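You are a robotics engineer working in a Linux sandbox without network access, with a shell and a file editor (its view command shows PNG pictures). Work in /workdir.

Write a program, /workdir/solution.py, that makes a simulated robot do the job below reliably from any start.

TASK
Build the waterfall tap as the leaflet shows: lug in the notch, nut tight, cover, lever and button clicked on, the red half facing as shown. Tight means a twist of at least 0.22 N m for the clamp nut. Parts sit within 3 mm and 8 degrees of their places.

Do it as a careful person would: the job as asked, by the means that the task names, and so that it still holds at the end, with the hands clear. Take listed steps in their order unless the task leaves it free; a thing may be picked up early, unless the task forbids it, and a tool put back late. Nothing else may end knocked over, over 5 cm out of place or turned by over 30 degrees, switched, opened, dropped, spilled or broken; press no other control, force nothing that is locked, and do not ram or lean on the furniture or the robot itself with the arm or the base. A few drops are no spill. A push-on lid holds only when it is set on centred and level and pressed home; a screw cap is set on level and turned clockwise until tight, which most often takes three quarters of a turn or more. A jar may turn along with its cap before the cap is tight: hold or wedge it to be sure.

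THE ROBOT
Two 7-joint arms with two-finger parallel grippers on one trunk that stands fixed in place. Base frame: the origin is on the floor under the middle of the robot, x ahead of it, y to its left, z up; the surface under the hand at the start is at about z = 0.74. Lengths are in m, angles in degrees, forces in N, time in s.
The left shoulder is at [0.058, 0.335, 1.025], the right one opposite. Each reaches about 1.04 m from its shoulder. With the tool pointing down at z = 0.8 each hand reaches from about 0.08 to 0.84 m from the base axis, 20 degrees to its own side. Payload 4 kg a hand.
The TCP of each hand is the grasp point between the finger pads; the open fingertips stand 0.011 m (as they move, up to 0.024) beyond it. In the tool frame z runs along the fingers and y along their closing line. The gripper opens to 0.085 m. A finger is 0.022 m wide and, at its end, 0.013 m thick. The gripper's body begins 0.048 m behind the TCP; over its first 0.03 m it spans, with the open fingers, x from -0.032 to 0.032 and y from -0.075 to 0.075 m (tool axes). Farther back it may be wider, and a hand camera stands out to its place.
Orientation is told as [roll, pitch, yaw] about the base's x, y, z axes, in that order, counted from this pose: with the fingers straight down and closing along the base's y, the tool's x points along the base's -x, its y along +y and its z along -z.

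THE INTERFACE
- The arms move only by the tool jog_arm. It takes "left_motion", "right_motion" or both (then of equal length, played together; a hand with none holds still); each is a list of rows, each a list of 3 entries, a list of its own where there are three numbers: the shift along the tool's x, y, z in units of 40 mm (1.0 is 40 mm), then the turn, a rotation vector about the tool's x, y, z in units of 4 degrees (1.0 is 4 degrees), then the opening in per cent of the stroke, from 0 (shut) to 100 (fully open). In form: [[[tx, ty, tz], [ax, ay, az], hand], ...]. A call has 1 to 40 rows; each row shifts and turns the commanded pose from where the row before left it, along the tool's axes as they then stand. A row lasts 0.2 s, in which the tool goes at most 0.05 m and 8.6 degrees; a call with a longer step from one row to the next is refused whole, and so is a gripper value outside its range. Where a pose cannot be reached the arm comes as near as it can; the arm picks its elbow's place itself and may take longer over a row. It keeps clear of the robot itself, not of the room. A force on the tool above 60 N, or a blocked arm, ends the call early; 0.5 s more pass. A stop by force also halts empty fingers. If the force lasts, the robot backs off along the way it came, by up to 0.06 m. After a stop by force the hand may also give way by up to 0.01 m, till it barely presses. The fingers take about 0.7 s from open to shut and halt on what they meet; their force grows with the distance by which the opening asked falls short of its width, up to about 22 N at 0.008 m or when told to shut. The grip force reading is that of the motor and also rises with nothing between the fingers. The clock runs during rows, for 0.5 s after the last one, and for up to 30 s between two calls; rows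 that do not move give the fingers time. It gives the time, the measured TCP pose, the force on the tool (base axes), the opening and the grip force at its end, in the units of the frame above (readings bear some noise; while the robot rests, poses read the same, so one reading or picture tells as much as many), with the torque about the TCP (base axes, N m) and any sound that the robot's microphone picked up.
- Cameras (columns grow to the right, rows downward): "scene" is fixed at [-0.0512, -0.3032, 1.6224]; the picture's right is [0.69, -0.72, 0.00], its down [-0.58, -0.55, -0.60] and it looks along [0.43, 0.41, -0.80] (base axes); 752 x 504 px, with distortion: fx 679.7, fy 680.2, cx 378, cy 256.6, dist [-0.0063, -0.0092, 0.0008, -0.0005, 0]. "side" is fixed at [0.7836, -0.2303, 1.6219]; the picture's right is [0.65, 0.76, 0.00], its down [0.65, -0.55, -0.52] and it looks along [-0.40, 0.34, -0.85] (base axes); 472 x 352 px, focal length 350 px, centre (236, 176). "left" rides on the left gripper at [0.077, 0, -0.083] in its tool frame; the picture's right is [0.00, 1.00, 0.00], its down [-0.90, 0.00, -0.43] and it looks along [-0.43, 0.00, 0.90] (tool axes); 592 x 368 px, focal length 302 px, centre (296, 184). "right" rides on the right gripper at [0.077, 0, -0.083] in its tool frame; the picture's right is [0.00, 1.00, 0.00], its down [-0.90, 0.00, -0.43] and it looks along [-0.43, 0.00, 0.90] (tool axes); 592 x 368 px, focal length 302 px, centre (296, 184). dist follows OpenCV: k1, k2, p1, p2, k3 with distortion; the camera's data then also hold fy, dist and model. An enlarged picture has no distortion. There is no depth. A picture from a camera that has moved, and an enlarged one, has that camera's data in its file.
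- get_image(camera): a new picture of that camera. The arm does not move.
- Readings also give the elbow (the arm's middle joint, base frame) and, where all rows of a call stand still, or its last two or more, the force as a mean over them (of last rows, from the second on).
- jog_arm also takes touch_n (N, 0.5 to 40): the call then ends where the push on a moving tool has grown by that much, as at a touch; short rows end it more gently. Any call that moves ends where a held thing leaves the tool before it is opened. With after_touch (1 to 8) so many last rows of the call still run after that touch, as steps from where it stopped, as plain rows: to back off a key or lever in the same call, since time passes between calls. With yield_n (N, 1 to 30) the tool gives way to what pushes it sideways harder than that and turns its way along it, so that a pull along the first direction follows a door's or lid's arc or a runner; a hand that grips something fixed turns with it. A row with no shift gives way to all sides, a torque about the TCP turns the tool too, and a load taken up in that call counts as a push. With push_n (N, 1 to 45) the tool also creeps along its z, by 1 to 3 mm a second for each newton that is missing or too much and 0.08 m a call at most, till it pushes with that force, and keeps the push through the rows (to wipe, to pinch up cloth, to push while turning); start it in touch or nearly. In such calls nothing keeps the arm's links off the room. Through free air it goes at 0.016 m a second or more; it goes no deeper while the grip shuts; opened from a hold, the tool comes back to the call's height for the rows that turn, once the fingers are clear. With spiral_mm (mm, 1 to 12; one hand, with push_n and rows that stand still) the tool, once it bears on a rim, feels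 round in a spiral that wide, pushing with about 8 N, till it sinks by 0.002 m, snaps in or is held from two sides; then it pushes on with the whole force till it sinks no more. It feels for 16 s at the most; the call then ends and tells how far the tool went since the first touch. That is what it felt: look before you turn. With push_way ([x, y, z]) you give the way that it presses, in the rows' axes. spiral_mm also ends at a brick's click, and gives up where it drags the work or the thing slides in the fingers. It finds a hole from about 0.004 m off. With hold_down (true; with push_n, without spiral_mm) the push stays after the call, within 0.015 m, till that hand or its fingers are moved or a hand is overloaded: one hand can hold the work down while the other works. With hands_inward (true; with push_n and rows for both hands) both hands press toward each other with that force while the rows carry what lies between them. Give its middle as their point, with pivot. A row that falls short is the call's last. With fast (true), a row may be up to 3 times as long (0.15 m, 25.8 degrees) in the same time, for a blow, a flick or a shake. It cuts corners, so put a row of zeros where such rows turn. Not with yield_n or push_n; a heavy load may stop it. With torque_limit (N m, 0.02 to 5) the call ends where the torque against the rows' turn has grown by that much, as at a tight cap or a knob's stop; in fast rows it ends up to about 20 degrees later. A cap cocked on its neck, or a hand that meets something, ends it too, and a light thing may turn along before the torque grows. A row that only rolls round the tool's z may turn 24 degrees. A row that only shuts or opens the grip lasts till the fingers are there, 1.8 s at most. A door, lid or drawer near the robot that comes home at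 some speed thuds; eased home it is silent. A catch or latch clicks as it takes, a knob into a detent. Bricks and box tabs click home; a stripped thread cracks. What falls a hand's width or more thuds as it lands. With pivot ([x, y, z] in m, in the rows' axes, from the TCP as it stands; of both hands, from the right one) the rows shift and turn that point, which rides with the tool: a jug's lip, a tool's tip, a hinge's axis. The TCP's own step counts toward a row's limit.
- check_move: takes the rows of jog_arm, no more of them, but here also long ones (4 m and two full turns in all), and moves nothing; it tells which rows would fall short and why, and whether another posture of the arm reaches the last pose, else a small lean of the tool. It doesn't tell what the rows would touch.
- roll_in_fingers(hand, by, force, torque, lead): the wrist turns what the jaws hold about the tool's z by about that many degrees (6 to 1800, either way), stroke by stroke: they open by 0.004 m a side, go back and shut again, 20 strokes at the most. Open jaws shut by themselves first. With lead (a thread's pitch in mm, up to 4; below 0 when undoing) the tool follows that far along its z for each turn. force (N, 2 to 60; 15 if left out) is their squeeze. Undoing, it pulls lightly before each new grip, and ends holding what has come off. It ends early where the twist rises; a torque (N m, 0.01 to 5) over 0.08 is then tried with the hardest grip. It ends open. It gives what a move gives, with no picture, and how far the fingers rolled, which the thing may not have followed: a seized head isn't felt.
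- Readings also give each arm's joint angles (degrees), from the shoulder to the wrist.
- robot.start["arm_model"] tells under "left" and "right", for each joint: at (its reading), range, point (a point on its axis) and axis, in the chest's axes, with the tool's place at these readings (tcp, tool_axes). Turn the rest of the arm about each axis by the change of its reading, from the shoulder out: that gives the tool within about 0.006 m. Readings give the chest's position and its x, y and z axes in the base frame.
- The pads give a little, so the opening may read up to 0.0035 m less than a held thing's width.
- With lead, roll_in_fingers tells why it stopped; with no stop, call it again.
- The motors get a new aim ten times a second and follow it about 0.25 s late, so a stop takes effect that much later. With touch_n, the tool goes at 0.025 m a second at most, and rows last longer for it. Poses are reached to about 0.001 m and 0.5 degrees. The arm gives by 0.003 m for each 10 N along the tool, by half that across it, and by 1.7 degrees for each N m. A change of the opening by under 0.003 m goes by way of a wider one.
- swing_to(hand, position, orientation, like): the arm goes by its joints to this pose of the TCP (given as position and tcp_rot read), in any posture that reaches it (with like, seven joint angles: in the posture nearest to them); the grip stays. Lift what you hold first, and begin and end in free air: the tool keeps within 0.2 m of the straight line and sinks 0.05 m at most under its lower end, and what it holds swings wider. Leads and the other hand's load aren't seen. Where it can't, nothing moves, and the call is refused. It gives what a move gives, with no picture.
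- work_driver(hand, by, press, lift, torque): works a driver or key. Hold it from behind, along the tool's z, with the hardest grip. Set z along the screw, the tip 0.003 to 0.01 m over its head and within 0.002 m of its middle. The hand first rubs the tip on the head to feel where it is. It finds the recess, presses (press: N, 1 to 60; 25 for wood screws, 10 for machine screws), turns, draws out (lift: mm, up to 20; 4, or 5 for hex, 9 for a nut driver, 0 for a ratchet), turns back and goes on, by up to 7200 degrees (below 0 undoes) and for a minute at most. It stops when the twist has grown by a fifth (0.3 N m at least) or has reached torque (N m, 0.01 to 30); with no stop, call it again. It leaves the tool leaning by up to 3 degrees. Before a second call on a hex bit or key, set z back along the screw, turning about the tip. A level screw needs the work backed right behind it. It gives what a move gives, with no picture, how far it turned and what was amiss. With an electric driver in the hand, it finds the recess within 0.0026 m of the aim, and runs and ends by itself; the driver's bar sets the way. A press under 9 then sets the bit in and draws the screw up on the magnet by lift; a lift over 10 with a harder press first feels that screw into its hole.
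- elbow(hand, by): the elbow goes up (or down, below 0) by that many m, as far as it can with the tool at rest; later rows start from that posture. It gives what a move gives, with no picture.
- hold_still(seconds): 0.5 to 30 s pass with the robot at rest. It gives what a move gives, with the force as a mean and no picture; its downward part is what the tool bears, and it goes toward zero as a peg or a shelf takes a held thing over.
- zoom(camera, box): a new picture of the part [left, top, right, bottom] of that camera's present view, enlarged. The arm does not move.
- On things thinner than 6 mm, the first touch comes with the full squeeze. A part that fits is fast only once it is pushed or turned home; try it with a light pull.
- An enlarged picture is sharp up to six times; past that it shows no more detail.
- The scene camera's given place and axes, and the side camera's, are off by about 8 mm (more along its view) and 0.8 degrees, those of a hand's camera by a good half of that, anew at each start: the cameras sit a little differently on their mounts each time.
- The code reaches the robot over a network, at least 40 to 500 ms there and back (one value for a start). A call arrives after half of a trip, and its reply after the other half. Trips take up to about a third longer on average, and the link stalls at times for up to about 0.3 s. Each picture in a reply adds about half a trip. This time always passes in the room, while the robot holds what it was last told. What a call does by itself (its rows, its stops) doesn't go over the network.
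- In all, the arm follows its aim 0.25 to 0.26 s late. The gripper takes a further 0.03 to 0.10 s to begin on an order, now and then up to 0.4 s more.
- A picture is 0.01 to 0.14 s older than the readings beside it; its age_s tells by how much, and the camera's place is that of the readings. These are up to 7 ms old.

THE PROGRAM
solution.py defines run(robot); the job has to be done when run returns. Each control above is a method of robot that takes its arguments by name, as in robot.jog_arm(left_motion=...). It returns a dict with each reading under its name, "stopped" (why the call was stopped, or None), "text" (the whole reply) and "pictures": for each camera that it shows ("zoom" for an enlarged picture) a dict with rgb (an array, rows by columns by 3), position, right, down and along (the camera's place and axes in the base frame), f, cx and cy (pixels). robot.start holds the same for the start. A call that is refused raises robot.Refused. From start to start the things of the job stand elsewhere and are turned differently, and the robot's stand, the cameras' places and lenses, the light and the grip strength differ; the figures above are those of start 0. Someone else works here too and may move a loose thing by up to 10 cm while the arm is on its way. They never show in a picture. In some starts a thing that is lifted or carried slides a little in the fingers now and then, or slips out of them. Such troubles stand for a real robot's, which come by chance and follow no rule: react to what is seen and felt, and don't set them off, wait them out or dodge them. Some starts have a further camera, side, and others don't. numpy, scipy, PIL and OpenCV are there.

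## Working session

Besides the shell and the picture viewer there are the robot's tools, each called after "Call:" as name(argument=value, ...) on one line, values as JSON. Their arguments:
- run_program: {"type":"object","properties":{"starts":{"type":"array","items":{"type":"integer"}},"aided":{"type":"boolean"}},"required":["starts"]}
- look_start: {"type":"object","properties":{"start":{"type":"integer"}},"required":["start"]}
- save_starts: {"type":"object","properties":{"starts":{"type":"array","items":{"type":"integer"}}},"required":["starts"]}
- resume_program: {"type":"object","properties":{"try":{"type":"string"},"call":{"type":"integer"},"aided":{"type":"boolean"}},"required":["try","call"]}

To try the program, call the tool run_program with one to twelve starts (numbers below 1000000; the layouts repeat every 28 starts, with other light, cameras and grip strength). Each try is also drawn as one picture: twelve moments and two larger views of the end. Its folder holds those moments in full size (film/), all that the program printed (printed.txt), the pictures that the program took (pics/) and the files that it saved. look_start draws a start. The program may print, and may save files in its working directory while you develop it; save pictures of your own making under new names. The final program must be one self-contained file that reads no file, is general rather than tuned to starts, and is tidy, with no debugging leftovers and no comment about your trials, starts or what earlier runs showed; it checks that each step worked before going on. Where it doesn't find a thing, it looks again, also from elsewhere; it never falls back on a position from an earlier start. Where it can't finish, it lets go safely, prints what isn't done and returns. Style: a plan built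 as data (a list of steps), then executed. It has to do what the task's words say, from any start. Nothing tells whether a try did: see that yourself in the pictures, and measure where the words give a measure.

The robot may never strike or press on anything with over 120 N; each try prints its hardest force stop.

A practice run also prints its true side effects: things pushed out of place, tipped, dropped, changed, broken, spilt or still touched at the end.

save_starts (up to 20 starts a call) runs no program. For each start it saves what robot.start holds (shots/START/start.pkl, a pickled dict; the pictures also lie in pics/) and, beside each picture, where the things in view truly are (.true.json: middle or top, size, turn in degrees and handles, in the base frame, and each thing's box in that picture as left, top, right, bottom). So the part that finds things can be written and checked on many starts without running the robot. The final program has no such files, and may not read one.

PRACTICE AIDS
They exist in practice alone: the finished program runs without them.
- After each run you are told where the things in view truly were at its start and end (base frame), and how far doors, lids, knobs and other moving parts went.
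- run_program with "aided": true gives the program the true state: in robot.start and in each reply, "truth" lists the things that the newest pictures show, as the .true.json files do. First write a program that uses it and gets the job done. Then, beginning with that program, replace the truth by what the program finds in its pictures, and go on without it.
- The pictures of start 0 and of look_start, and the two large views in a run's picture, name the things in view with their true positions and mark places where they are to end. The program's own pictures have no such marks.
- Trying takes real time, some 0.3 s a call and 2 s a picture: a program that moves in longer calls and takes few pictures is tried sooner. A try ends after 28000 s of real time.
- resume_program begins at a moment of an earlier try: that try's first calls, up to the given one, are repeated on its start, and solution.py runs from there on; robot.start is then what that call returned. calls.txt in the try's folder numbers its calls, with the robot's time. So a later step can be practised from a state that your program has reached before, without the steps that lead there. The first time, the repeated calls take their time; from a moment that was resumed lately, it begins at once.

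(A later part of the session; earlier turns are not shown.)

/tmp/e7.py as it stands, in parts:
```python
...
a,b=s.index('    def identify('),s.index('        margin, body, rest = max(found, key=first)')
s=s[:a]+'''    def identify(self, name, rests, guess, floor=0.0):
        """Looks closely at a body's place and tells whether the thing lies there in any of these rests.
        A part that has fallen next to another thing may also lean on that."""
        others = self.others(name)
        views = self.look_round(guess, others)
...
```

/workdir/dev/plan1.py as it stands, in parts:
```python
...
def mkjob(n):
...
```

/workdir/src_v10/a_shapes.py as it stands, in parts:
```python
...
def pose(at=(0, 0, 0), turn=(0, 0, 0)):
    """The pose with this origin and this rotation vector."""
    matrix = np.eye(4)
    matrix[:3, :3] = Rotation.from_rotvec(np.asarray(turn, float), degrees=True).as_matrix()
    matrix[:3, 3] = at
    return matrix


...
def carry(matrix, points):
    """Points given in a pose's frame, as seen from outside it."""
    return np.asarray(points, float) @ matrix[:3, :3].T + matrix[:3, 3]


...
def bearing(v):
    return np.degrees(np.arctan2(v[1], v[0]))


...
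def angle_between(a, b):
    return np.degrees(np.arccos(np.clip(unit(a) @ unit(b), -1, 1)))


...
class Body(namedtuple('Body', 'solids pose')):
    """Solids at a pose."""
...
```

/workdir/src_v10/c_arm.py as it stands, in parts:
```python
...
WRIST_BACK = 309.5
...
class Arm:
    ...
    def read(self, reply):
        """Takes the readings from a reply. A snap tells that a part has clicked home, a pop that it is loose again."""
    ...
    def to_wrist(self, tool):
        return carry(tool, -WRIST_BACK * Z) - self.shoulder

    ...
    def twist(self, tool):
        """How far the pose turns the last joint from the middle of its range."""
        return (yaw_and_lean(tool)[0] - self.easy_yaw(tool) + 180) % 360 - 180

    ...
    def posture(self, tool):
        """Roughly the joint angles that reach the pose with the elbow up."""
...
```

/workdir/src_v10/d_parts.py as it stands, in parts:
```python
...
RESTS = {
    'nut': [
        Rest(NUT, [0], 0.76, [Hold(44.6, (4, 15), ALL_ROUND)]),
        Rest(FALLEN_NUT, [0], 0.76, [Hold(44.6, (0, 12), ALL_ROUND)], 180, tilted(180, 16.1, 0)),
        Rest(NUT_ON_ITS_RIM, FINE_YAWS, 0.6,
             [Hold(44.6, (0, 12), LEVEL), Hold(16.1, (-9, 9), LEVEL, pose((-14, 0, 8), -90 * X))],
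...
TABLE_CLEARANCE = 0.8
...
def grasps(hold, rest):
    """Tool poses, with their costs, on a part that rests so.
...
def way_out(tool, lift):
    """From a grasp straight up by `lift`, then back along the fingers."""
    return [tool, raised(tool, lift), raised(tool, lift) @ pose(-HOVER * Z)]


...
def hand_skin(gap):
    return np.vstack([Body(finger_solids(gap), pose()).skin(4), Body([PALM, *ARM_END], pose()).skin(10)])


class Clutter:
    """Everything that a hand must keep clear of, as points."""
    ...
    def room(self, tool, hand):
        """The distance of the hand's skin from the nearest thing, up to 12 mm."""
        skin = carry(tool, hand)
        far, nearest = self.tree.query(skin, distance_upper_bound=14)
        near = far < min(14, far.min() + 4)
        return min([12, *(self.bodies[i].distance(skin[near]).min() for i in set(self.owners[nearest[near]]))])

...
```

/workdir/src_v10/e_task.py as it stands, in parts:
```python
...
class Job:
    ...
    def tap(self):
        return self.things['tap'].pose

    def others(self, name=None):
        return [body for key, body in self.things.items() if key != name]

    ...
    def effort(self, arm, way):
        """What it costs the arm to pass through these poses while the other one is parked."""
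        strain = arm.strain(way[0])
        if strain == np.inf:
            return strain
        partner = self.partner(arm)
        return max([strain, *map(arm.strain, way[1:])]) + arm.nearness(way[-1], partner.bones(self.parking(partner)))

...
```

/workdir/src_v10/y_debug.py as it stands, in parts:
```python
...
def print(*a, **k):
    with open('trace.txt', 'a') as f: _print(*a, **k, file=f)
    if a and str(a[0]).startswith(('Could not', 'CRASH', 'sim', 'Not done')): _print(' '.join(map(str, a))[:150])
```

Call:
run_program(starts=[206,207,208,209,210,211,212,213,214,215,216,217])

```text
start 206: the program ran to its end; ended at 900 s after 363 calls; force stops 0; side effects: none; picture: runs/049_start206/film.png
truly, at the start (base frame, m): flow comb middle [0.287, 0.192, 0.753], turned 145.0 degrees; tap cartridge middle [0.343, 0.119, 0.775], turned -71.0 degrees; pop-up rod middle [0.364, 0.222, 0.79], turned -116.0 degrees; clamp nut middle [0.5, 0.074, 0.748], turned 170.0 degrees; dome cover middle [0.356, -0.083, 0.753], turned -106.0 degrees; mixer lever middle [0.386, -0.285, 0.752], turned -25.0 degrees; red and blue index button middle [0.337, -0.197, 0.747], turned -41.0 degrees; rod stand middle [0.364, 0.223, 0.756], turned -116.0 degrees; leaflet middle [0.746, 0.101, 0.873], turned -99.0 degrees
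truly, at the end (base frame, m): flow comb middle [0.33, 0.02, 0.815], turned 90.0 degrees; tap cartridge middle [0.404, 0.02, 0.851], turned -91.0 degrees; pop-up rod middle [0.447, 0.019, 0.8], turned -26.0 degrees; clamp nut middle [0.405, 0.02, 0.853], turned 170.0 degrees; dome cover middle [0.405, 0.02, 0.857], turned 14.0 degrees; mixer lever middle [0.383, 0.02, 0.885], turned -90.0 degrees; red and blue index button middle [0.405, 0.02, 0.899], turned -90.0 degrees; rod stand middle [0.363, 0.223, 0.756], turned -116.0 degrees

start 207: the program ran to its end; ended at 926 s after 363 calls; force stops 0; side effects: none; picture: runs/049_start207/film.png
truly, at the start (base frame, m): flow comb middle [0.517, 0.233, 0.753], turned 43.0 degrees; tap cartridge middle [0.421, 0.394, 0.775], turned -23.0 degrees; pop-up rod middle [0.361, 0.319, 0.79], turned -115.0 degrees; clamp nut middle [0.337, 0.181, 0.748], turned -23.0 degrees; dome cover middle [0.404, -0.163, 0.753], turned 136.0 degrees; mixer lever middle [0.51, -0.186, 0.752], turned -128.0 degrees; red and blue index button middle [0.482, -0.023, 0.747], turned 124.0 degrees; rod stand middle [0.361, 0.321, 0.756], turned -115.0 degrees; leaflet middle [0.713, -0.012, 0.873], turned -94.0 degrees
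truly, at the end (base frame, m): flow comb middle [0.38, 0.07, 0.815], turned -90.0 degrees; tap cartridge middle [0.453, 0.07, 0.851], turned -90.0 degrees; pop-up rod middle [0.497, 0.07, 0.8], turned -115.0 degrees; clamp nut middle [0.455, 0.07, 0.853], turned 60.0 degrees; dome cover middle [0.455, 0.07, 0.857], turned 136.0 degrees; mixer lever middle [0.433, 0.071, 0.885], turned -92.0 degrees; red and blue index button middle [0.455, 0.07, 0.899], turned -90.0 degrees; rod stand middle [0.361, 0.32, 0.756], turned -115.0 degrees

start 208: the program ran to its end; ended at 922 s after 373 calls; force stops 0; side effects: none; picture: runs/049_start208/film.png
truly, at the start (base frame, m): flow comb middle [0.379, -0.209, 0.753], turned -171.0 degrees; tap cartridge middle [0.363, 0.07, 0.775], turned 174.0 degrees; pop-up rod middle [0.432, 0.116, 0.79], turned -79.0 degrees; clamp nut middle [0.274, 0.03, 0.748], turned 39.0 degrees; dome cover middle [0.466, -0.286, 0.753], turned -94.0 degrees; mixer lever middle [0.293, -0.235, 0.752], turned 102.0 degrees; red and blue index button middle [0.551, -0.057, 0.747], turned 47.0 degrees; rod stand middle [0.431, 0.118, 0.756], turned -79.0 degrees; leaflet middle [0.734, -0.176, 0.873], turned -78.0 degrees
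truly, at the end (base frame, m): flow comb middle [0.33, -0.08, 0.815], turned 90.0 degrees; tap cartridge middle [0.403, -0.08, 0.851], turned -87.0 degrees; pop-up rod middle [0.447, -0.08, 0.8], turned 175.0 degrees; clamp nut middle [0.405, -0.08, 0.853], turned 7.0 degrees; dome cover middle [0.405, -0.08, 0.857], turned -49.0 degrees; mixer lever middle [0.383, -0.079, 0.885], turned -91.0 degrees; red and blue index button middle [0.405, -0.08, 0.899], turned -90.0 degrees; rod stand middle [0.431, 0.116, 0.756], turned -79.0 degrees

start 209: the program ran to its end; ended at 979 s after 363 calls; force stops 0; side effects: none; picture: runs/049_start209/film.png
truly, at the start (base frame, m): flow comb middle [0.389, -0.157, 0.753], turned 21.0 degrees; tap cartridge middle [0.546, -0.202, 0.775], turned 45.0 degrees; pop-up rod middle [0.364, 0.139, 0.79], turned -127.0 degrees; clamp nut middle [0.566, 0.14, 0.748], turned -87.0 degrees; dome cover middle [0.581, -0.096, 0.753], turned -90.0 degrees; mixer lever middle [0.413, -0.277, 0.752], turned -111.0 degrees; red and blue index button middle [0.594, -0.283, 0.747], turned 22.0 degrees; leaflet middle [0.783, -0.087, 0.873], turned -84.0 degrees; rod stand middle [0.365, 0.14, 0.756], turned -127.0 degrees
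truly, at the end (base frame, m): flow comb middle [0.38, -0.08, 0.815], turned 90.0 degrees; tap cartridge middle [0.454, -0.08, 0.851], turned -89.0 degrees; pop-up rod middle [0.497, -0.081, 0.8], turned -37.0 degrees; clamp nut middle [0.455, -0.08, 0.853], turned -37.0 degrees; dome cover middle [0.455, -0.08, 0.857], turned -14.0 degrees; mixer lever middle [0.433, -0.08, 0.885], turned -90.0 degrees; red and blue index button middle [0.455, -0.08, 0.899], turned -89.0 degrees; rod stand middle [0.364, 0.14, 0.756], turned -127.0 degrees

start 210: the program ran to its end; ended at 1004 s after 363 calls; force stops 0; side effects: none; picture: runs/049_start210/film.png
truly, at the start (base frame, m): flow comb middle [0.429, 0.184, 0.753], turned -112.0 degrees; tap cartridge middle [0.464, 0.087, 0.775], turned 26.0 degrees; pop-up rod middle [0.629, 0.126, 0.79], turned -70.0 degrees; clamp nut middle [0.383, 0.054, 0.748], turned -2.0 degrees; dome cover middle [0.565, -0.146, 0.753], turned 17.0 degrees; mixer lever middle [0.457, -0.279, 0.752], turned 49.0 degrees; red and blue index button middle [0.446, -0.181, 0.747], turned 115.0 degrees; rod stand middle [0.628, 0.128, 0.756], turned -70.0 degrees
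truly, at the end (base frame, m): flow comb middle [0.43, -0.03, 0.815], turned -91.0 degrees; tap cartridge middle [0.503, -0.03, 0.851], turned -92.0 degrees; pop-up rod middle [0.548, -0.03, 0.8], turned 35.0 degrees; clamp nut middle [0.505, -0.03, 0.853], turned -95.0 degrees; dome cover middle [0.505, -0.03, 0.857], turned -45.0 degrees; mixer lever middle [0.482, -0.031, 0.885], turned -89.0 degrees; red and blue index button middle [0.504, -0.03, 0.899], turned -90.0 degrees

start 211: the program ran to its end; ended at 1051 s after 395 calls; force stops 0; side effects: none; picture: runs/049_start211/film.png
truly, at the start (base frame, m): flow comb middle [0.585, 0.001, 0.753], turned -36.0 degrees; tap cartridge middle [0.477, -0.11, 0.775], turned 7.0 degrees; pop-up rod middle [0.433, 0.287, 0.79], turned -54.0 degrees; clamp nut middle [0.379, 0.079, 0.748], turned 2.0 degrees; dome cover middle [0.523, -0.205, 0.753], turned -179.0 degrees; mixer lever middle [0.439, -0.302, 0.752], turned -44.0 degrees; red and blue index button middle [0.594, -0.06, 0.747], turned -139.0 degrees; rod stand middle [0.431, 0.288, 0.756], turned -54.0 degrees; leaflet middle [0.758, -0.004, 0.873], turned -82.0 degrees
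truly, at the end (base frame, m): flow comb middle [0.43, 0.02, 0.815], turned -90.0 degrees; tap cartridge middle [0.504, 0.019, 0.851], turned -89.0 degrees; pop-up rod middle [0.547, 0.02, 0.8], turned -38.0 degrees; clamp nut middle [0.505, 0.02, 0.853], turned -98.0 degrees; dome cover middle [0.505, 0.02, 0.857], turned -66.0 degrees; mixer lever middle [0.483, 0.019, 0.885], turned -88.0 degrees; red and blue index button middle [0.505, 0.019, 0.899], turned -90.0 degrees; rod stand middle [0.432, 0.288, 0.756], turned -54.0 degrees
Could not click the cover on: stopped in row 8 (right hand): the held thing left the tool; the commanded pose is now the measured one

start 212: the program ran to its end; ended at 1161 s after 419 calls; force stops 0; side effects: none; picture: runs/049_start212/film.png
truly, at the start (base frame, m): flow comb middle [0.516, -0.014, 0.753], turned -1.0 degrees; tap cartridge middle [0.629, 0.231, 0.775], turned -170.0 degrees; pop-up rod middle [0.745, 0.153, 0.79], turned -75.0 degrees; clamp nut middle [0.616, 0.066, 0.748], turned 149.0 degrees; dome cover middle [0.562, -0.22, 0.753], turned -86.0 degrees; mixer lever middle [0.664, -0.238, 0.752], turned -77.0 degrees; red and blue index button middle [0.568, -0.109, 0.747], turned -14.0 degrees; rod stand middle [0.744, 0.154, 0.756], turned -75.0 degrees
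truly, at the end (base frame, m): flow comb middle [0.58, -0.08, 0.815], turned -90.0 degrees; tap cartridge middle [0.654, -0.08, 0.851], turned -89.0 degrees; pop-up rod middle [0.697, -0.08, 0.8], turned -42.0 degrees; clamp nut middle [0.655, -0.08, 0.853], turned 135.0 degrees; dome cover middle [0.655, -0.08, 0.857], turned -17.0 degrees; mixer lever middle [0.633, -0.081, 0.885], turned -86.0 degrees; red and blue index button middle [0.655, -0.08, 0.899], turned -90.0 degrees

start 213: the program ran to its end; ended at 561 s after 206 calls; force stops 0; side effects: none; picture: runs/049_start213/film.png
truly, at the start (base frame, m): flow comb middle [0.328, 0.042, 0.753], turned -1.0 degrees; tap cartridge middle [0.572, 0.22, 0.775], turned 78.0 degrees; pop-up rod middle [0.406, 0.027, 0.79], turned -51.0 degrees; clamp nut middle [0.336, 0.197, 0.748], turned 61.0 degrees; dome cover middle [0.551, 0.08, 0.753], turned -82.0 degrees; mixer lever middle [0.546, -0.076, 0.752], turned -58.0 degrees; red and blue index button middle [0.44, -0.35, 0.747], turned -159.0 degrees; rod stand middle [0.405, 0.028, 0.756], turned -51.0 degrees; leaflet middle [0.783, -0.147, 0.873], turned -84.0 degrees
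truly, at the end (base frame, m): flow comb middle [0.344, -0.043, 0.746], turned 16.0 degrees; tap cartridge middle [0.572, 0.22, 0.775], turned 78.0 degrees; pop-up rod middle [0.406, 0.027, 0.79], turned -51.0 degrees; clamp nut middle [0.336, 0.197, 0.748], turned 61.0 degrees; dome cover middle [0.551, 0.08, 0.753], turned -82.0 degrees; mixer lever middle [0.546, -0.076, 0.752], turned -58.0 degrees; red and blue index button middle [0.44, -0.35, 0.747], turned -159.0 degrees; rod stand middle [0.405, 0.028, 0.756], turned -51.0 degrees
Could not set the comb into the spout: the comb has slipped
Could not set the comb into the spout: the fingers missed the comb
Could not set the comb into the spout: no grasp reaches the comb
Could not set the comb into the spout: no grasp reaches the comb
Could not set the comb into the spout: no grasp reaches the comb
Could not set the comb into the spout: no grasp reaches the comb
Could not set the comb into the spout: no grasp reaches the comb
Could not set the comb into the spout: no grasp reaches the comb
Not done: set the comb into the spout; set the cartridge in, lug in the notch; set the nut on; tighten the nut; click the cover on; keep the button within reach; click the lever on; click the button in; face the red half to the left, as seen from the spout; set the rod into its guide; take the hands clear

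start 214: the program ran to its end; ended at 1068 s after 375 calls; force stops 0; side effects: none; picture: runs/049_start214/film.png
truly, at the start (base frame, m): flow comb middle [0.455, 0.116, 0.753], turned -96.0 degrees; tap cartridge middle [0.65, -0.241, 0.775], turned 40.0 degrees; pop-up rod middle [0.512, 0.069, 0.79], turned -103.0 degrees; clamp nut middle [0.587, 0.179, 0.748], turned 167.0 degrees; dome cover middle [0.439, -0.131, 0.753], turned 165.0 degrees; mixer lever middle [0.548, -0.31, 0.752], turned -70.0 degrees; red and blue index button middle [0.476, 0.003, 0.747], turned 172.0 degrees; rod stand middle [0.512, 0.07, 0.756], turned -103.0 degrees
truly, at the end (base frame, m): flow comb middle [0.48, -0.08, 0.815], turned -90.0 degrees; tap cartridge middle [0.553, -0.08, 0.851], turned -89.0 degrees; pop-up rod middle [0.597, -0.08, 0.8], turned 151.0 degrees; clamp nut middle [0.555, -0.08, 0.853], turned 120.0 degrees; dome cover middle [0.555, -0.08, 0.857], turned 134.0 degrees; mixer lever middle [0.533, -0.08, 0.885], turned -91.0 degrees; red and blue index button middle [0.555, -0.08, 0.899], turned -91.0 degrees; rod stand middle [0.511, 0.07, 0.756], turned -103.0 degrees

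start 215: the program ran to its end; ended at 1066 s after 413 calls; force stops 0; side effects: none; picture: runs/049_start215/film.png
truly, at the start (base frame, m): flow comb middle [0.623, -0.053, 0.753], turned -95.0 degrees; tap cartridge middle [0.675, 0.039, 0.775], turned -54.0 degrees; pop-up rod middle [0.552, 0.19, 0.79], turned -81.0 degrees; clamp nut middle [0.681, 0.224, 0.748], turned 63.0 degrees; dome cover middle [0.445, 0.091, 0.753], turned -5.0 degrees; mixer lever middle [0.639, -0.195, 0.752], turned -14.0 degrees; red and blue index button middle [0.48, -0.033, 0.747], turned 4.0 degrees; rod stand middle [0.551, 0.192, 0.756], turned -81.0 degrees
truly, at the end (base frame, m): flow comb middle [0.48, 0.019, 0.815], turned -90.0 degrees; tap cartridge middle [0.554, 0.02, 0.851], turned -90.0 degrees; pop-up rod middle [0.597, 0.02, 0.8], turned 24.0 degrees; clamp nut middle [0.555, 0.02, 0.853], turned 10.0 degrees; dome cover middle [0.555, 0.02, 0.857], turned -95.0 degrees; mixer lever middle [0.533, 0.02, 0.885], turned -90.0 degrees; red and blue index button middle [0.555, 0.02, 0.899], turned -90.0 degrees; rod stand middle [0.551, 0.192, 0.756], turned -81.0 degrees
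Could not set the nut on: the fingers missed the nut

start 216: the program ran to its end; ended at 1124 s after 396 calls; force stops 0; side effects: none; picture: runs/049_start216/film.png
truly, at the start (base frame, m): flow comb middle [0.527, 0.043, 0.753], turned -166.0 degrees; tap cartridge middle [0.278, 0.125, 0.775], turned 118.0 degrees; pop-up rod middle [0.307, 0.215, 0.79], turned -83.0 degrees; clamp nut middle [0.271, 0.035, 0.748], turned 56.0 degrees; dome cover middle [0.477, -0.163, 0.753], turned 99.0 degrees; mixer lever middle [0.298, -0.122, 0.752], turned -19.0 degrees; red and blue index button middle [0.419, -0.107, 0.747], turned 113.0 degrees; rod stand middle [0.306, 0.217, 0.756], turned -83.0 degrees; leaflet middle [0.719, -0.148, 0.873], turned -94.0 degrees
truly, at the end (base frame, m): flow comb middle [0.33, -0.03, 0.815], turned 90.0 degrees; tap cartridge middle [0.403, -0.031, 0.851], turned -92.0 degrees; pop-up rod middle [0.447, -0.03, 0.8], turned -83.0 degrees; clamp nut middle [0.405, -0.03, 0.853], turned -48.0 degrees; dome cover middle [0.405, -0.03, 0.857], turned 112.0 degrees; mixer lever middle [0.383, -0.031, 0.885], turned -89.0 degrees; red and blue index button middle [0.405, -0.031, 0.899], turned -90.0 degrees; rod stand middle [0.306, 0.217, 0.756], turned -83.0 degrees

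start 217: the program ran to its end; ended at 2126 s after 773 calls; force stops 0; side effects: none; picture: runs/049_start217/film.png
truly, at the start (base frame, m): flow comb middle [0.487, 0.114, 0.753], turned 37.0 degrees; tap cartridge middle [0.321, 0.362, 0.775], turned -43.0 degrees; pop-up rod middle [0.411, 0.209, 0.79], turned -123.0 degrees; clamp nut middle [0.282, 0.028, 0.748], turned 14.0 degrees; dome cover middle [0.441, -0.231, 0.753], turned -54.0 degrees; mixer lever middle [0.516, -0.012, 0.752], turned 102.0 degrees; red and blue index button middle [0.297, 0.299, 0.747], turned -138.0 degrees; rod stand middle [0.411, 0.21, 0.756], turned -123.0 degrees; leaflet middle [0.703, -0.052, 0.873], turned -93.0 degrees
truly, at the end (base frame, m): flow comb middle [0.33, 0.07, 0.815], turned 89.0 degrees; tap cartridge middle [0.404, 0.07, 0.851], turned -88.0 degrees; pop-up rod middle [0.448, 0.07, 0.8], turned -33.0 degrees; clamp nut middle [0.405, 0.07, 0.853], turned -16.0 degrees; dome cover middle [0.405, 0.07, 0.857], turned 67.0 degrees; mixer lever middle [0.383, 0.07, 0.885], turned -90.0 degrees; red and blue index button middle [0.405, 0.07, 0.899], turned -91.0 degrees; rod stand middle [0.411, 0.21, 0.756], turned -123.0 degrees
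Could not click the cover on: stopped in row 8 (right hand): the held thing left the tool; the commanded pose is now the measured one
Could not click the cover on: stopped in row 3 (right hand): the held thing left the tool; the commanded pose is now the measured one
Could not click the cover on: stopped in row 3 (right hand): the force on the tool changed by as much as was asked; the commanded pose now lies on the row's line, as far along as the tool got
Could not click the lever on: stopped in row 7 (right hand): the held thing left the tool; the commanded pose is now the measured one
Could not click the lever on: stopped in row 8 (left hand): the held thing left the tool; the commanded pose is now the measured one
Could not click the lever on: stopped in row 8 (left hand): the held thing left the tool; the commanded pose is now the measured one
Could not click the lever on: stopped in row 7 (right hand): the held thing left the tool; the commanded pose is now the measured one
```

```bash
cd /workdir; export OMP_NUM_THREADS=1 OPENBLAS_NUM_THREADS=1; cat > dev/why4.py <<'E'
import sys; sys.argv=['x']
exec(open('dev/plan1.py').read().split("if __name__")[0])
from collections import Counter
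job=mkjob(17); name='comb'
rest=RESTS[name][1]; job.rests[name]=rest
print(job.tap[:3,3], bearing(job.tap[:3,0]))
def reason(a,tool):
    L=np.linalg.norm(a.to_wrist(tool)); w=carry(tool,-WRIST_BACK*Z); p=a.posture(tool)
    return f"len{L:.0f} x{w[0]:.0f} tw{a.twist(tool):.0f} flex{p[5]:.0f}"
for yaw in (16,106):
    place=pose((344,-43,0),yaw*Z)@rest.pose; job.things[name]=Body(rest.solids,place)
    cl=Clutter(job.others(name)); single={k:Clutter([b]) for k,b in job.things.items() if k in ('tap','stand','rod')}
    for hold in rest.holds:
        seen=set()
        for cost,g in sorted(grasps(hold,rest),key=first):
            for spin in hold.spins:
                t=place@hold.axes@pose(turn=spin*Z)@g
                if angle_between(t[:3,2],-Z)>55 or carry(t,hand_skin(hold.width))[:,2].min()<TABLE_CLEARANCE: continue
                up=(-t[:2,2]).round(2); way=way_out(t,16); h=hand_skin(hold.width+8)
                rooms={k:round(min(c.room(w,h) for w in way),1) for k,c in single.items()}
                if rooms['tap']<-6: continue
                key=(tuple(up),spin)
                print(yaw,hold.width,spin,round(cost,1),'up',up,rooms,[round(job.effort(a,way),1) for a in job.arms],reason(job.arms[0],t),reason(job.arms[1],t))
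E
python3 dev/why4.py | head -60; grep -n "" runs/049_start213/calls.txt | sed -n '100,210p' | awk '{printf "%s %s; ", $2, $4}'; ls runs/049_start213/pics | tail -30
```

```text
[455.  -79.9  -0. ] -179.91690363235807
16 32 180 1.5 up [0. 0.] {'tap': np.float64(-1.7), 'stand': 12, 'rod': 12} [np.float64(1.5), np.float64(1.4)] len472 x333 tw82 flex35 len402 x333 tw-42 flex26
16 32 180 1.8 up [0. 0.] {'tap': np.float64(-2.4), 'stand': 12, 'rod': 12} [np.float64(1.5), np.float64(1.4)] len472 x333 tw82 flex35 len402 x333 tw-42 flex26
16 32 0 1.8 up [-0. -0.] {'tap': np.float64(-1.7), 'stand': 12, 'rod': 12} [np.float64(1.6), np.float64(2.2)] len472 x333 tw-98 flex35 len402 x333 tw138 flex26
16 32 0 2.0 up [-0. -0.] {'tap': np.float64(-2.4), 'stand': 12, 'rod': 12} [np.float64(1.6), np.float64(2.2)] len472 x333 tw-98 flex35 len402 x333 tw138 flex26
16 32 180 2.2 up [0. 0.] {'tap': np.float64(-2.0), 'stand': 12, 'rod': 12} [np.float64(1.5), np.float64(1.4)] len472 x333 tw82 flex36 len402 x333 tw-42 flex27
16 32 0 2.6 up [-0. -0.] {'tap': np.float64(-2.0), 'stand': 12, 'rod': 12} [np.float64(1.6), np.float64(2.2)] len472 x333 tw-98 flex36 len402 x333 tw138 flex27
16 32 180 5.9 up [-0.2 -0.1] {'tap': np.float64(-2.5), 'stand': 12, 'rod': 12} [np.float64(1.8), inf] len453 x267 tw91 flex32 len344 x267 tw-48 flex11
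16 32 0 6.2 up [-0.2 -0.1] {'tap': np.float64(-2.5), 'stand': 12, 'rod': 12} [np.float64(1.6), inf] len453 x267 tw-89 flex32 len344 x267 tw132 flex11
16 32 180 7.6 up [-0.4 -0.1] {'tap': np.float64(-2.4), 'stand': 12, 'rod': 12} [np.float64(inf), inf] len443 x204 tw99 flex35 len292 x204 tw-56 flex20
16 32 0 7.9 up [-0.4 -0.1] {'tap': np.float64(-2.4), 'stand': 12, 'rod': 12} [np.float64(inf), np.float64(inf)] len443 x204 tw-81 flex35 len292 x204 tw124 flex20
16 27 90 0.0 up [ 0. -0.] {'tap': np.float64(-2.0), 'stand': 12, 'rod': 12} [np.float64(1.3), np.float64(2.1)] len476 x344 tw-9 flex36 len412 x344 tw-131 flex28
16 27 270 0.0 up [-0.  0.] {'tap': np.float64(-2.0), 'stand': 12, 'rod': 12} [inf, np.float64(1.4)] len476 x344 tw171 flex36 len412 x344 tw49 flex28
16 27 90 0.7 up [ 0. -0.] {'tap': np.float64(-1.3), 'stand': 12, 'rod': 12} [np.float64(1.3), np.float64(2.1)] len473 x343 tw-9 flex35 len414 x343 tw-132 flex28
16 27 270 0.7 up [-0.  0.] {'tap': np.float64(-2.0), 'stand': 12, 'rod': 12} [inf, np.float64(1.4)] len478 x345 tw171 flex36 len411 x345 tw49 flex28
16 27 90 0.8 up [ 0. -0.] {'tap': np.float64(-2.0), 'stand': 12, 'rod': 12} [np.float64(1.3), np.float64(2.1)] len478 x345 tw-9 flex36 len411 x345 tw-131 flex28
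16 27 270 0.8 up [-0.  0.] {'tap': np.float64(-1.3), 'stand': 12, 'rod': 12} [inf, np.float64(1.4)] len473 x343 tw171 flex35 len414 x343 tw48 flex28
16 27 90 1.2 up [ 0. -0.] {'tap': np.float64(-1.4), 'stand': 12, 'rod': 12} [np.float64(1.3), np.float64(2.1)] len471 x343 tw-9 flex35 len415 x343 tw-132 flex28
16 27 270 1.2 up [-0.  0.] {'tap': np.float64(-2.0), 'stand': 12, 'rod': 12} [inf, np.float64(1.4)] len480 x345 tw171 flex36 len410 x345 tw49 flex27
16 27 90 1.5 up [ 0. -0.] {'tap': np.float64(-2.0), 'stand': 12, 'rod': 12} [np.float64(1.2), np.float64(2.1)] len481 x346 tw-9 flex36 len409 x346 tw-131 flex27
16 27 270 1.5 up [-0.  0.] {'tap': np.float64(-1.1), 'stand': 12, 'rod': 12} [inf, np.float64(1.4)] len470 x342 tw171 flex35 len415 x342 tw48 flex28
16 27 90 1.7 up [ 0. -0.] {'tap': np.float64(-0.7), 'stand': 12, 'rod': 12} [np.float64(1.3), np.float64(2.1)] len469 x342 tw-9 flex35 len416 x342 tw-132 flex28
16 27 270 1.7 up [-0.  0.] {'tap': np.float64(-2.0), 'stand': 12, 'rod': 12} [inf, np.float64(1.4)] len482 x346 tw171 flex37 len409 x346 tw49 flex27
16 27 90 1.9 up [-0.1  0.2] {'tap': np.float64(4.9), 'stand': 12, 'rod': np.float64(5.4)} [np.float64(1.8), inf] len411 x325 tw-12 flex17 len450 x325 tw-139 flex40
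16 27 270 1.9 up [ 0.1 -0.2] {'tap': np.float64(-2.4), 'stand': 12, 'rod': 12} [inf, np.float64(1.8)] len540 x363 tw174 flex55 len382 x363 tw58 flex22
16 27 90 2.0 up [-0.1  0.2] {'tap': np.float64(2.0), 'stand': 12, 'rod': np.float64(8.0)} [np.float64(1.8), inf] len414 x326 tw-12 flex17 len448 x326 tw-139 flex40
16 27 270 2.0 up [ 0.1 -0.2] {'tap': np.float64(-2.4), 'stand': 12, 'rod': 12} [inf, np.float64(1.8)] len538 x362 tw174 flex55 len383 x362 tw57 flex22
16 27 90 2.1 up [-0.1  0.2] {'tap': np.float64(0.2), 'stand': 12, 'rod': np.float64(9.9)} [np.float64(1.8), inf] len416 x326 tw-12 flex17 len447 x326 tw-139 flex40
16 27 270 2.1 up [ 0.1 -0.2] {'tap': np.float64(-2.4), 'stand': 12, 'rod': 12} [inf, np.float64(1.8)] len536 x362 tw174 flex55 len384 x362 tw57 flex22
16 27 90 2.2 up [ 0.1 -0.2] {'tap': np.float64(-2.4), 'stand': 12, 'rod': 12} [np.float64(1.1), np.float64(2.2)] len540 x363 tw-6 flex55 len382 x363 tw-122 flex22
16 27 270 2.2 up [-0.1  0.2] {'tap': np.float64(4.9), 'stand': 12, 'rod': np.float64(5.4)} [inf, np.float64(1.1)] len411 x325 tw168 flex17 len450 x325 tw41 flex40
16 27 90 2.3 up [-0.1  0.2] {'tap': np.float64(-0.4), 'stand': 12, 'rod': np.float64(11.8)} [np.float64(1.8), inf] len418 x327 tw-12 flex17 len445 x327 tw-139 flex39
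16 27 270 2.3 up [ 0.1 -0.2] {'tap': np.float64(-2.4), 'stand': 12, 'rod': 12} [inf, np.float64(1.8)] len534 x361 tw174 flex54 len385 x361 tw57 flex22
16 27 90 2.3 up [ 0.1 -0.2] {'tap': np.float64(-2.4), 'stand': 12, 'rod': 12} [np.float64(1.1), np.float64(2.2)] len538 x362 tw-6 flex55 len383 x362 tw-123 flex22
16 27 270 2.3 up [-0.1  0.2] {'tap': np.float64(2.0), 'stand': 12, 'rod': np.float64(8.0)} [inf, np.float64(1.1)] len414 x326 tw168 flex17 len448 x326 tw41 flex40
16 27 90 2.4 up [ 0.1 -0.2] {'tap': np.float64(-2.4), 'stand': 12, 'rod': 12} [np.float64(1.1), np.float64(2.2)] len536 x362 tw-6 flex55 len384 x362 tw-123 flex22
16 27 270 2.4 up [-0.1  0.2] {'tap': np.float64(0.2), 'stand': 12, 'rod': np.float64(9.9)} [inf, np.float64(1.1)] len416 x326 tw168 flex17 len447 x326 tw41 flex40
16 27 90 2.6 up [ 0.1 -0.2] {'tap': np.float64(-2.4), 'stand': 12, 'rod': 12} [np.float64(1.1), np.float64(2.2)] len534 x361 tw-6 flex54 len385 x361 tw-123 flex22
16 27 270 2.6 up [-0.1  0.2] {'tap': np.float64(-0.4), 'stand': 12, 'rod': np.float64(11.8)} [inf, np.float64(1.1)] len418 x327 tw168 flex17 len445 x327 tw41 flex39
16 27 90 2.6 up [-0.1  0.2] {'tap': np.float64(5.8), 'stand': 12, 'rod': np.float64(2.9)} [np.float64(1.8), inf] len409 x324 tw-12 flex16 len451 x324 tw-140 flex40
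16 27 270 2.6 up [ 0.1 -0.2] {'tap': np.float64(-2.4), 'stand': 12, 'rod': 12} [inf, np.float64(1.8)] len543 x364 tw174 flex56 len381 x364 tw58 flex22
16 27 90 2.9 up [ 0.1 -0.2] {'tap': np.float64(-2.4), 'stand': 12, 'rod': 12} [np.float64(1.1), np.float64(2.1)] len543 x364 tw-6 flex56 len381 x364 tw-122 flex22
16 27 270 2.9 up [-0.1  0.2] {'tap': np.float64(5.8), 'stand': 12, 'rod': np.float64(2.9)} [inf, np.float64(1.1)] len409 x324 tw168 flex16 len451 x324 tw40 flex40
16 27 90 3.1 up [-0.1  0.2] {'tap': np.float64(6.9), 'stand': 12, 'rod': np.float64(1.1)} [np.float64(1.8), inf] len406 x323 tw-13 flex16 len453 x323 tw-140 flex41
16 27 270 3.1 up [ 0.1 -0.2] {'tap': np.float64(-2.4), 'stand': 12, 'rod': 12} [inf, np.float64(1.8)] len546 x365 tw174 flex56 len380 x365 tw59 flex22
16 27 90 3.3 up [-0.1  0.4] {'tap': np.float64(5.1), 'stand': 12, 'rod': np.float64(-2.7)} [inf, inf] len358 x309 tw-16 flex12 len485 x309 tw-145 flex53
16 27 270 3.3 up [ 0.1 -0.4] {'tap': np.float64(-2.4), 'stand': 12, 'rod': 12} [inf, np.float64(2.0)] len594 x379 tw176 flex73 len365 x379 tw66 flex27
16 27 90 3.4 up [ 0.1 -0.2] {'tap': np.float64(-2.4), 'stand': 12, 'rod': 12} [np.float64(1.1), np.float64(2.1)] len546 x365 tw-6 flex56 len380 x365 tw-121 flex22
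16 27 270 3.4 up [-0.1  0.2] {'tap': np.float64(6.9), 'stand': 12, 'rod': np.float64(1.1)} [inf, np.float64(1.2)] len406 x323 tw167 flex16 len453 x323 tw40 flex41
16 27 90 3.4 up [-0.1  0.4] {'tap': np.float64(6.7), 'stand': 12, 'rod': np.float64(-2.8)} [inf, inf] len356 x308 tw-16 flex12 len487 x308 tw-145 flex53
16 27 270 3.4 up [ 0.1 -0.4] {'tap': np.float64(-2.4), 'stand': 12, 'rod': 12} [inf, np.float64(2.0)] len596 x380 tw176 flex73 len364 x380 tw67 flex27
16 27 90 3.4 up [-0.1  0.4] {'tap': np.float64(8.5), 'stand': 12, 'rod': np.float64(-3.1)} [inf, inf] len354 x308 tw-16 flex12 len488 x308 tw-145 flex53
16 27 270 3.4 up [ 0.1 -0.4] {'tap': np.float64(-2.5), 'stand': 12, 'rod': 12} [inf, np.float64(2.0)] len598 x380 tw176 flex74 len364 x380 tw67 flex27
16 27 90 3.4 up [-0.1  0.4] {'tap': np.float64(10.3), 'stand': 12, 'rod': np.float64(-3.0)} [inf, inf] len352 x307 tw-17 flex12 len489 x307 tw-145 flex54
16 27 270 3.4 up [ 0.1 -0.4] {'tap': np.float64(-2.5), 'stand': 12, 'rod': 12} [inf, np.float64(2.0)] len600 x381 tw176 flex74 len363 x381 tw67 flex27
16 27 90 3.6 up [ 0.1 -0.4] {'tap': np.float64(-2.4), 'stand': 12, 'rod': 12} [np.float64(1.3), np.float64(1.9)] len594 x379 tw-4 flex73 len365 x379 tw-114 flex27
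16 27 270 3.6 up [-0.1  0.4] {'tap': np.float64(5.1), 'stand': 12, 'rod': np.float64(-2.7)} [inf, np.float64(inf)] len358 x309 tw164 flex12 len485 x309 tw35 flex53
16 27 90 3.7 up [ 0.1 -0.4] {'tap': np.float64(-2.4), 'stand': 12, 'rod': 12} [np.float64(1.3), np.float64(1.9)] len596 x380 tw-4 flex73 len364 x380 tw-113 flex27
16 27 270 3.7 up [-0.1  0.4] {'tap': np.float64(6.7), 'stand': 12, 'rod': np.float64(-2.8)} [inf, np.float64(inf)] len356 x308 tw164 flex12 len487 x308 tw35 flex53
16 27 90 3.7 up [ 0.1 -0.4] {'tap': np.float64(-2.5), 'stand': 12, 'rod': 12} [np.float64(1.3), np.float64(1.9)] len598 x380 tw-4 flex74 len364 x380 tw-113 flex27
232.5 jog_arm; 232.8 zoom; 241.1 jog_arm; 244.3 jog_arm; 244.5 zoom; 249.0 jog_arm; 249.2 zoom; 255.8 jog_arm; 257.1 jog_arm; 259.2 swing_to; 260.5 jog_arm; 263.9 jog_arm; 264.1 zoom; 268.7 jog_arm; 268.9 zoom; 274.4 jog_arm; 278.8 jog_arm; 280.3 jog_arm; 282.3 swing_to; 283.6 jog_arm; 285.3 jog_arm; 285.6 zoom; 290.6 jog_arm; 292.7 jog_arm; 294.2 jog_arm; 295.7 jog_arm; 297.2 jog_arm; 298.7 jog_arm; 300.2 jog_arm; 301.5 jog_arm; 303.6 jog_arm; 305.9 jog_arm; 306.8 jog_arm; 308.2 jog_arm; 311.4 jog_arm; 313.8 jog_arm; 315.9 jog_arm; 316.1 get_image; 318.4 jog_arm; 320.1 jog_arm; 320.3 get_image; 322.9 jog_arm; 323.1 get_image; 325.8 jog_arm; 326.0 get_image; 342.5 jog_arm; 344.2 jog_arm; 345.5 jog_arm; 348.0 swing_to; 349.3 jog_arm; 351.7 jog_arm; 351.9 zoom; 356.4 jog_arm; 356.6 zoom; 389.2 jog_arm; 390.9 jog_arm; 391.1 zoom; 396.6 jog_arm; 398.7 jog_arm; 400.2 jog_arm; 401.7 jog_arm; 403.2 jog_arm; 404.7 jog_arm; 406.2 jog_arm; 407.5 jog_arm; 408.6 jog_arm; 411.7 jog_arm; 414.8 jog_arm; 417.1 jog_arm; 417.3 get_image; 419.7 jog_arm; 421.4 jog_arm; 421.6 get_image; 424.3 jog_arm; 424.5 get_image; 427.1 jog_arm; 427.3 get_image;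 443.8 jog_arm; 445.5 jog_arm; 446.8 jog_arm; 448.8 swing_to; 450.1 jog_arm; 453.3 jog_arm; 455.0 jog_arm; 455.2 zoom; 460.5 jog_arm; 462.0 jog_arm; 465.4 swing_to; 466.7 jog_arm; 468.2 jog_arm; 468.4 zoom; 499.6 jog_arm; 502.7 jog_arm; 509.4 jog_arm; 512.1 jog_arm; 519.6 jog_arm; 522.4 jog_arm; 530.5 jog_arm; 533.2 jog_arm; 542.1 jog_arm; 544.0 jog_arm; 551.4 jog_arm; 552.3 jog_arm; 556.4 jog_arm; 557.7 jog_arm; 560.0 swing_to; 561.3 jog_arm; 142_zoom.json
142_zoom.png
150_zoom.json
150_zoom.png
168_right.json
168_right.png
171_left.json
171_left.png
173_left.json
173_left.png
175_right.json
175_right.png
183_zoom.json
183_zoom.png
185_zoom.json
185_zoom.png
189_zoom.json
189_zoom.png
203_left.json
203_left.png
206_right.json
206_right.png
208_left.json
208_left.png
210_right.json
210_right.png
219_zoom.json
219_zoom.png
226_zoom.json
226_zoom.pngTraceback (most recent call last):
  File "/workdir/dev/why4.py", line 23, in <module>
    print(yaw,hold.width,spin,round(cost,1),'up',up,rooms,[round(job.effort(a,way),1) for a in job.arms],reason(job.arms[0],t),reason(job.arms[1],t))
    ~~~~~^^^^^^^^^^^^^^^^^^^^^^^^^^^^^^^^^^^^^^^^^^^^^^^^^^^^^^^^^^^^^^^^^^^^^^^^^^^^^^^^^^^^^^^^^^^^^^^^^^^^^^^^^^^^^^^^^^^^^^^^^^^^^^^^^^^^^^^^^^^^
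BrokenPipeError: [Errno 32] Broken pipe
```

View /workdir/runs/049_start213/film.png

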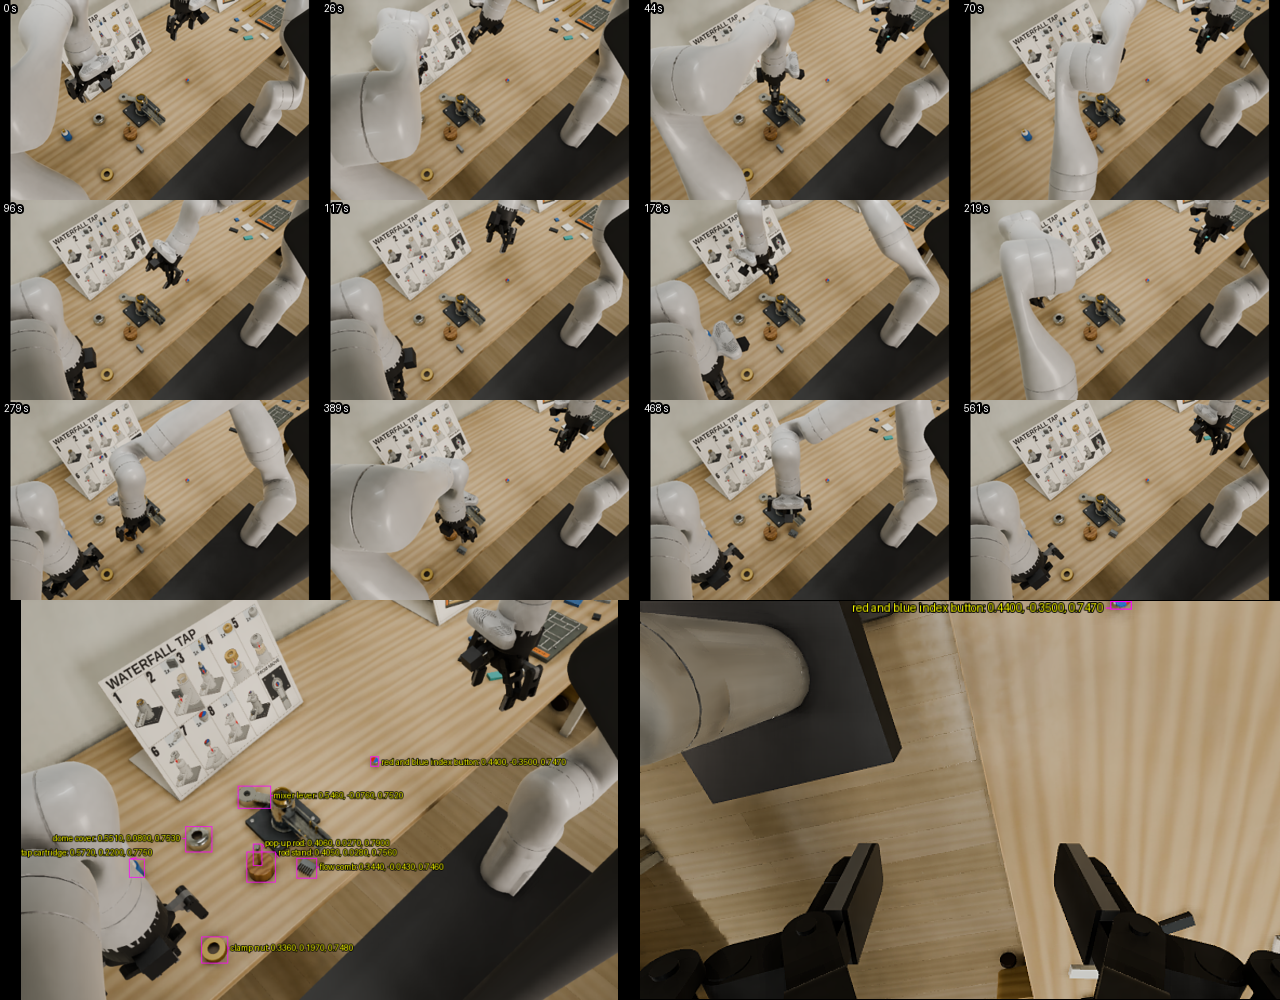

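```bash
cd /workdir && cmp solution.py dev/solution_v10.py && echo same && wc -l solution.py src/*.py && ls dev | head -100
```

```text
same
  1857 solution.py
   327 src/a_shapes.py
   325 src/b_vision.py
   267 src/c_arm.py
   263 src/d_parts.py
   713 src/e_task.py
    81 src/y_debug.py
  3833 total
b.sh
ba0.py
base.py
base2.py
build.py
cal0.npy
cal017.pkl
cal019.pkl
collect1.py
d16.py
ed.py
elb.py
elb2.py
fall0.py
fall1.py
fall2.py
fall3.py
fk.py
h_drop.py
h_drop2.py
h_hand.py
h_leaf.py
h_lean.py
h_side.py
h_slid.py
h_spin.py
h_tip.py
h_wheel.py
hand1.py
jl.py
lay.py
layouts.pkl
leaf2.py
lean1.py
lib.py
m1.py
m2.py
mc.pkl
mc.py
mc2.py
mc3.py
mc_cartridge.pkl
mc_comb.pkl
mc_cover.pkl
mc_left.pkl
mc_nut.pkl
mkloads.py
mont.py
obs019.pkl
p1.py
p2.py
p3.py
p4.py
p5.py
p6.py
p6p.py
plan1.py
plan2.py
probe.py
probe2.py
rect.py
replay.py
scan.py
scan2.py
seat1.py
show.py
side1.py
side2.py
slides.py
solution_v10.py
solution_v9.py
spin1.py
spin2.py
t1.py
t10.py
t11.py
t16.py
t2.py
t3.py
t4.py
t5.py
t6.py
t7.py
t8.py
t9.py
taps.pkl
trk.py
why.py
why2.py
why3.py
why4.py
wit.py
```

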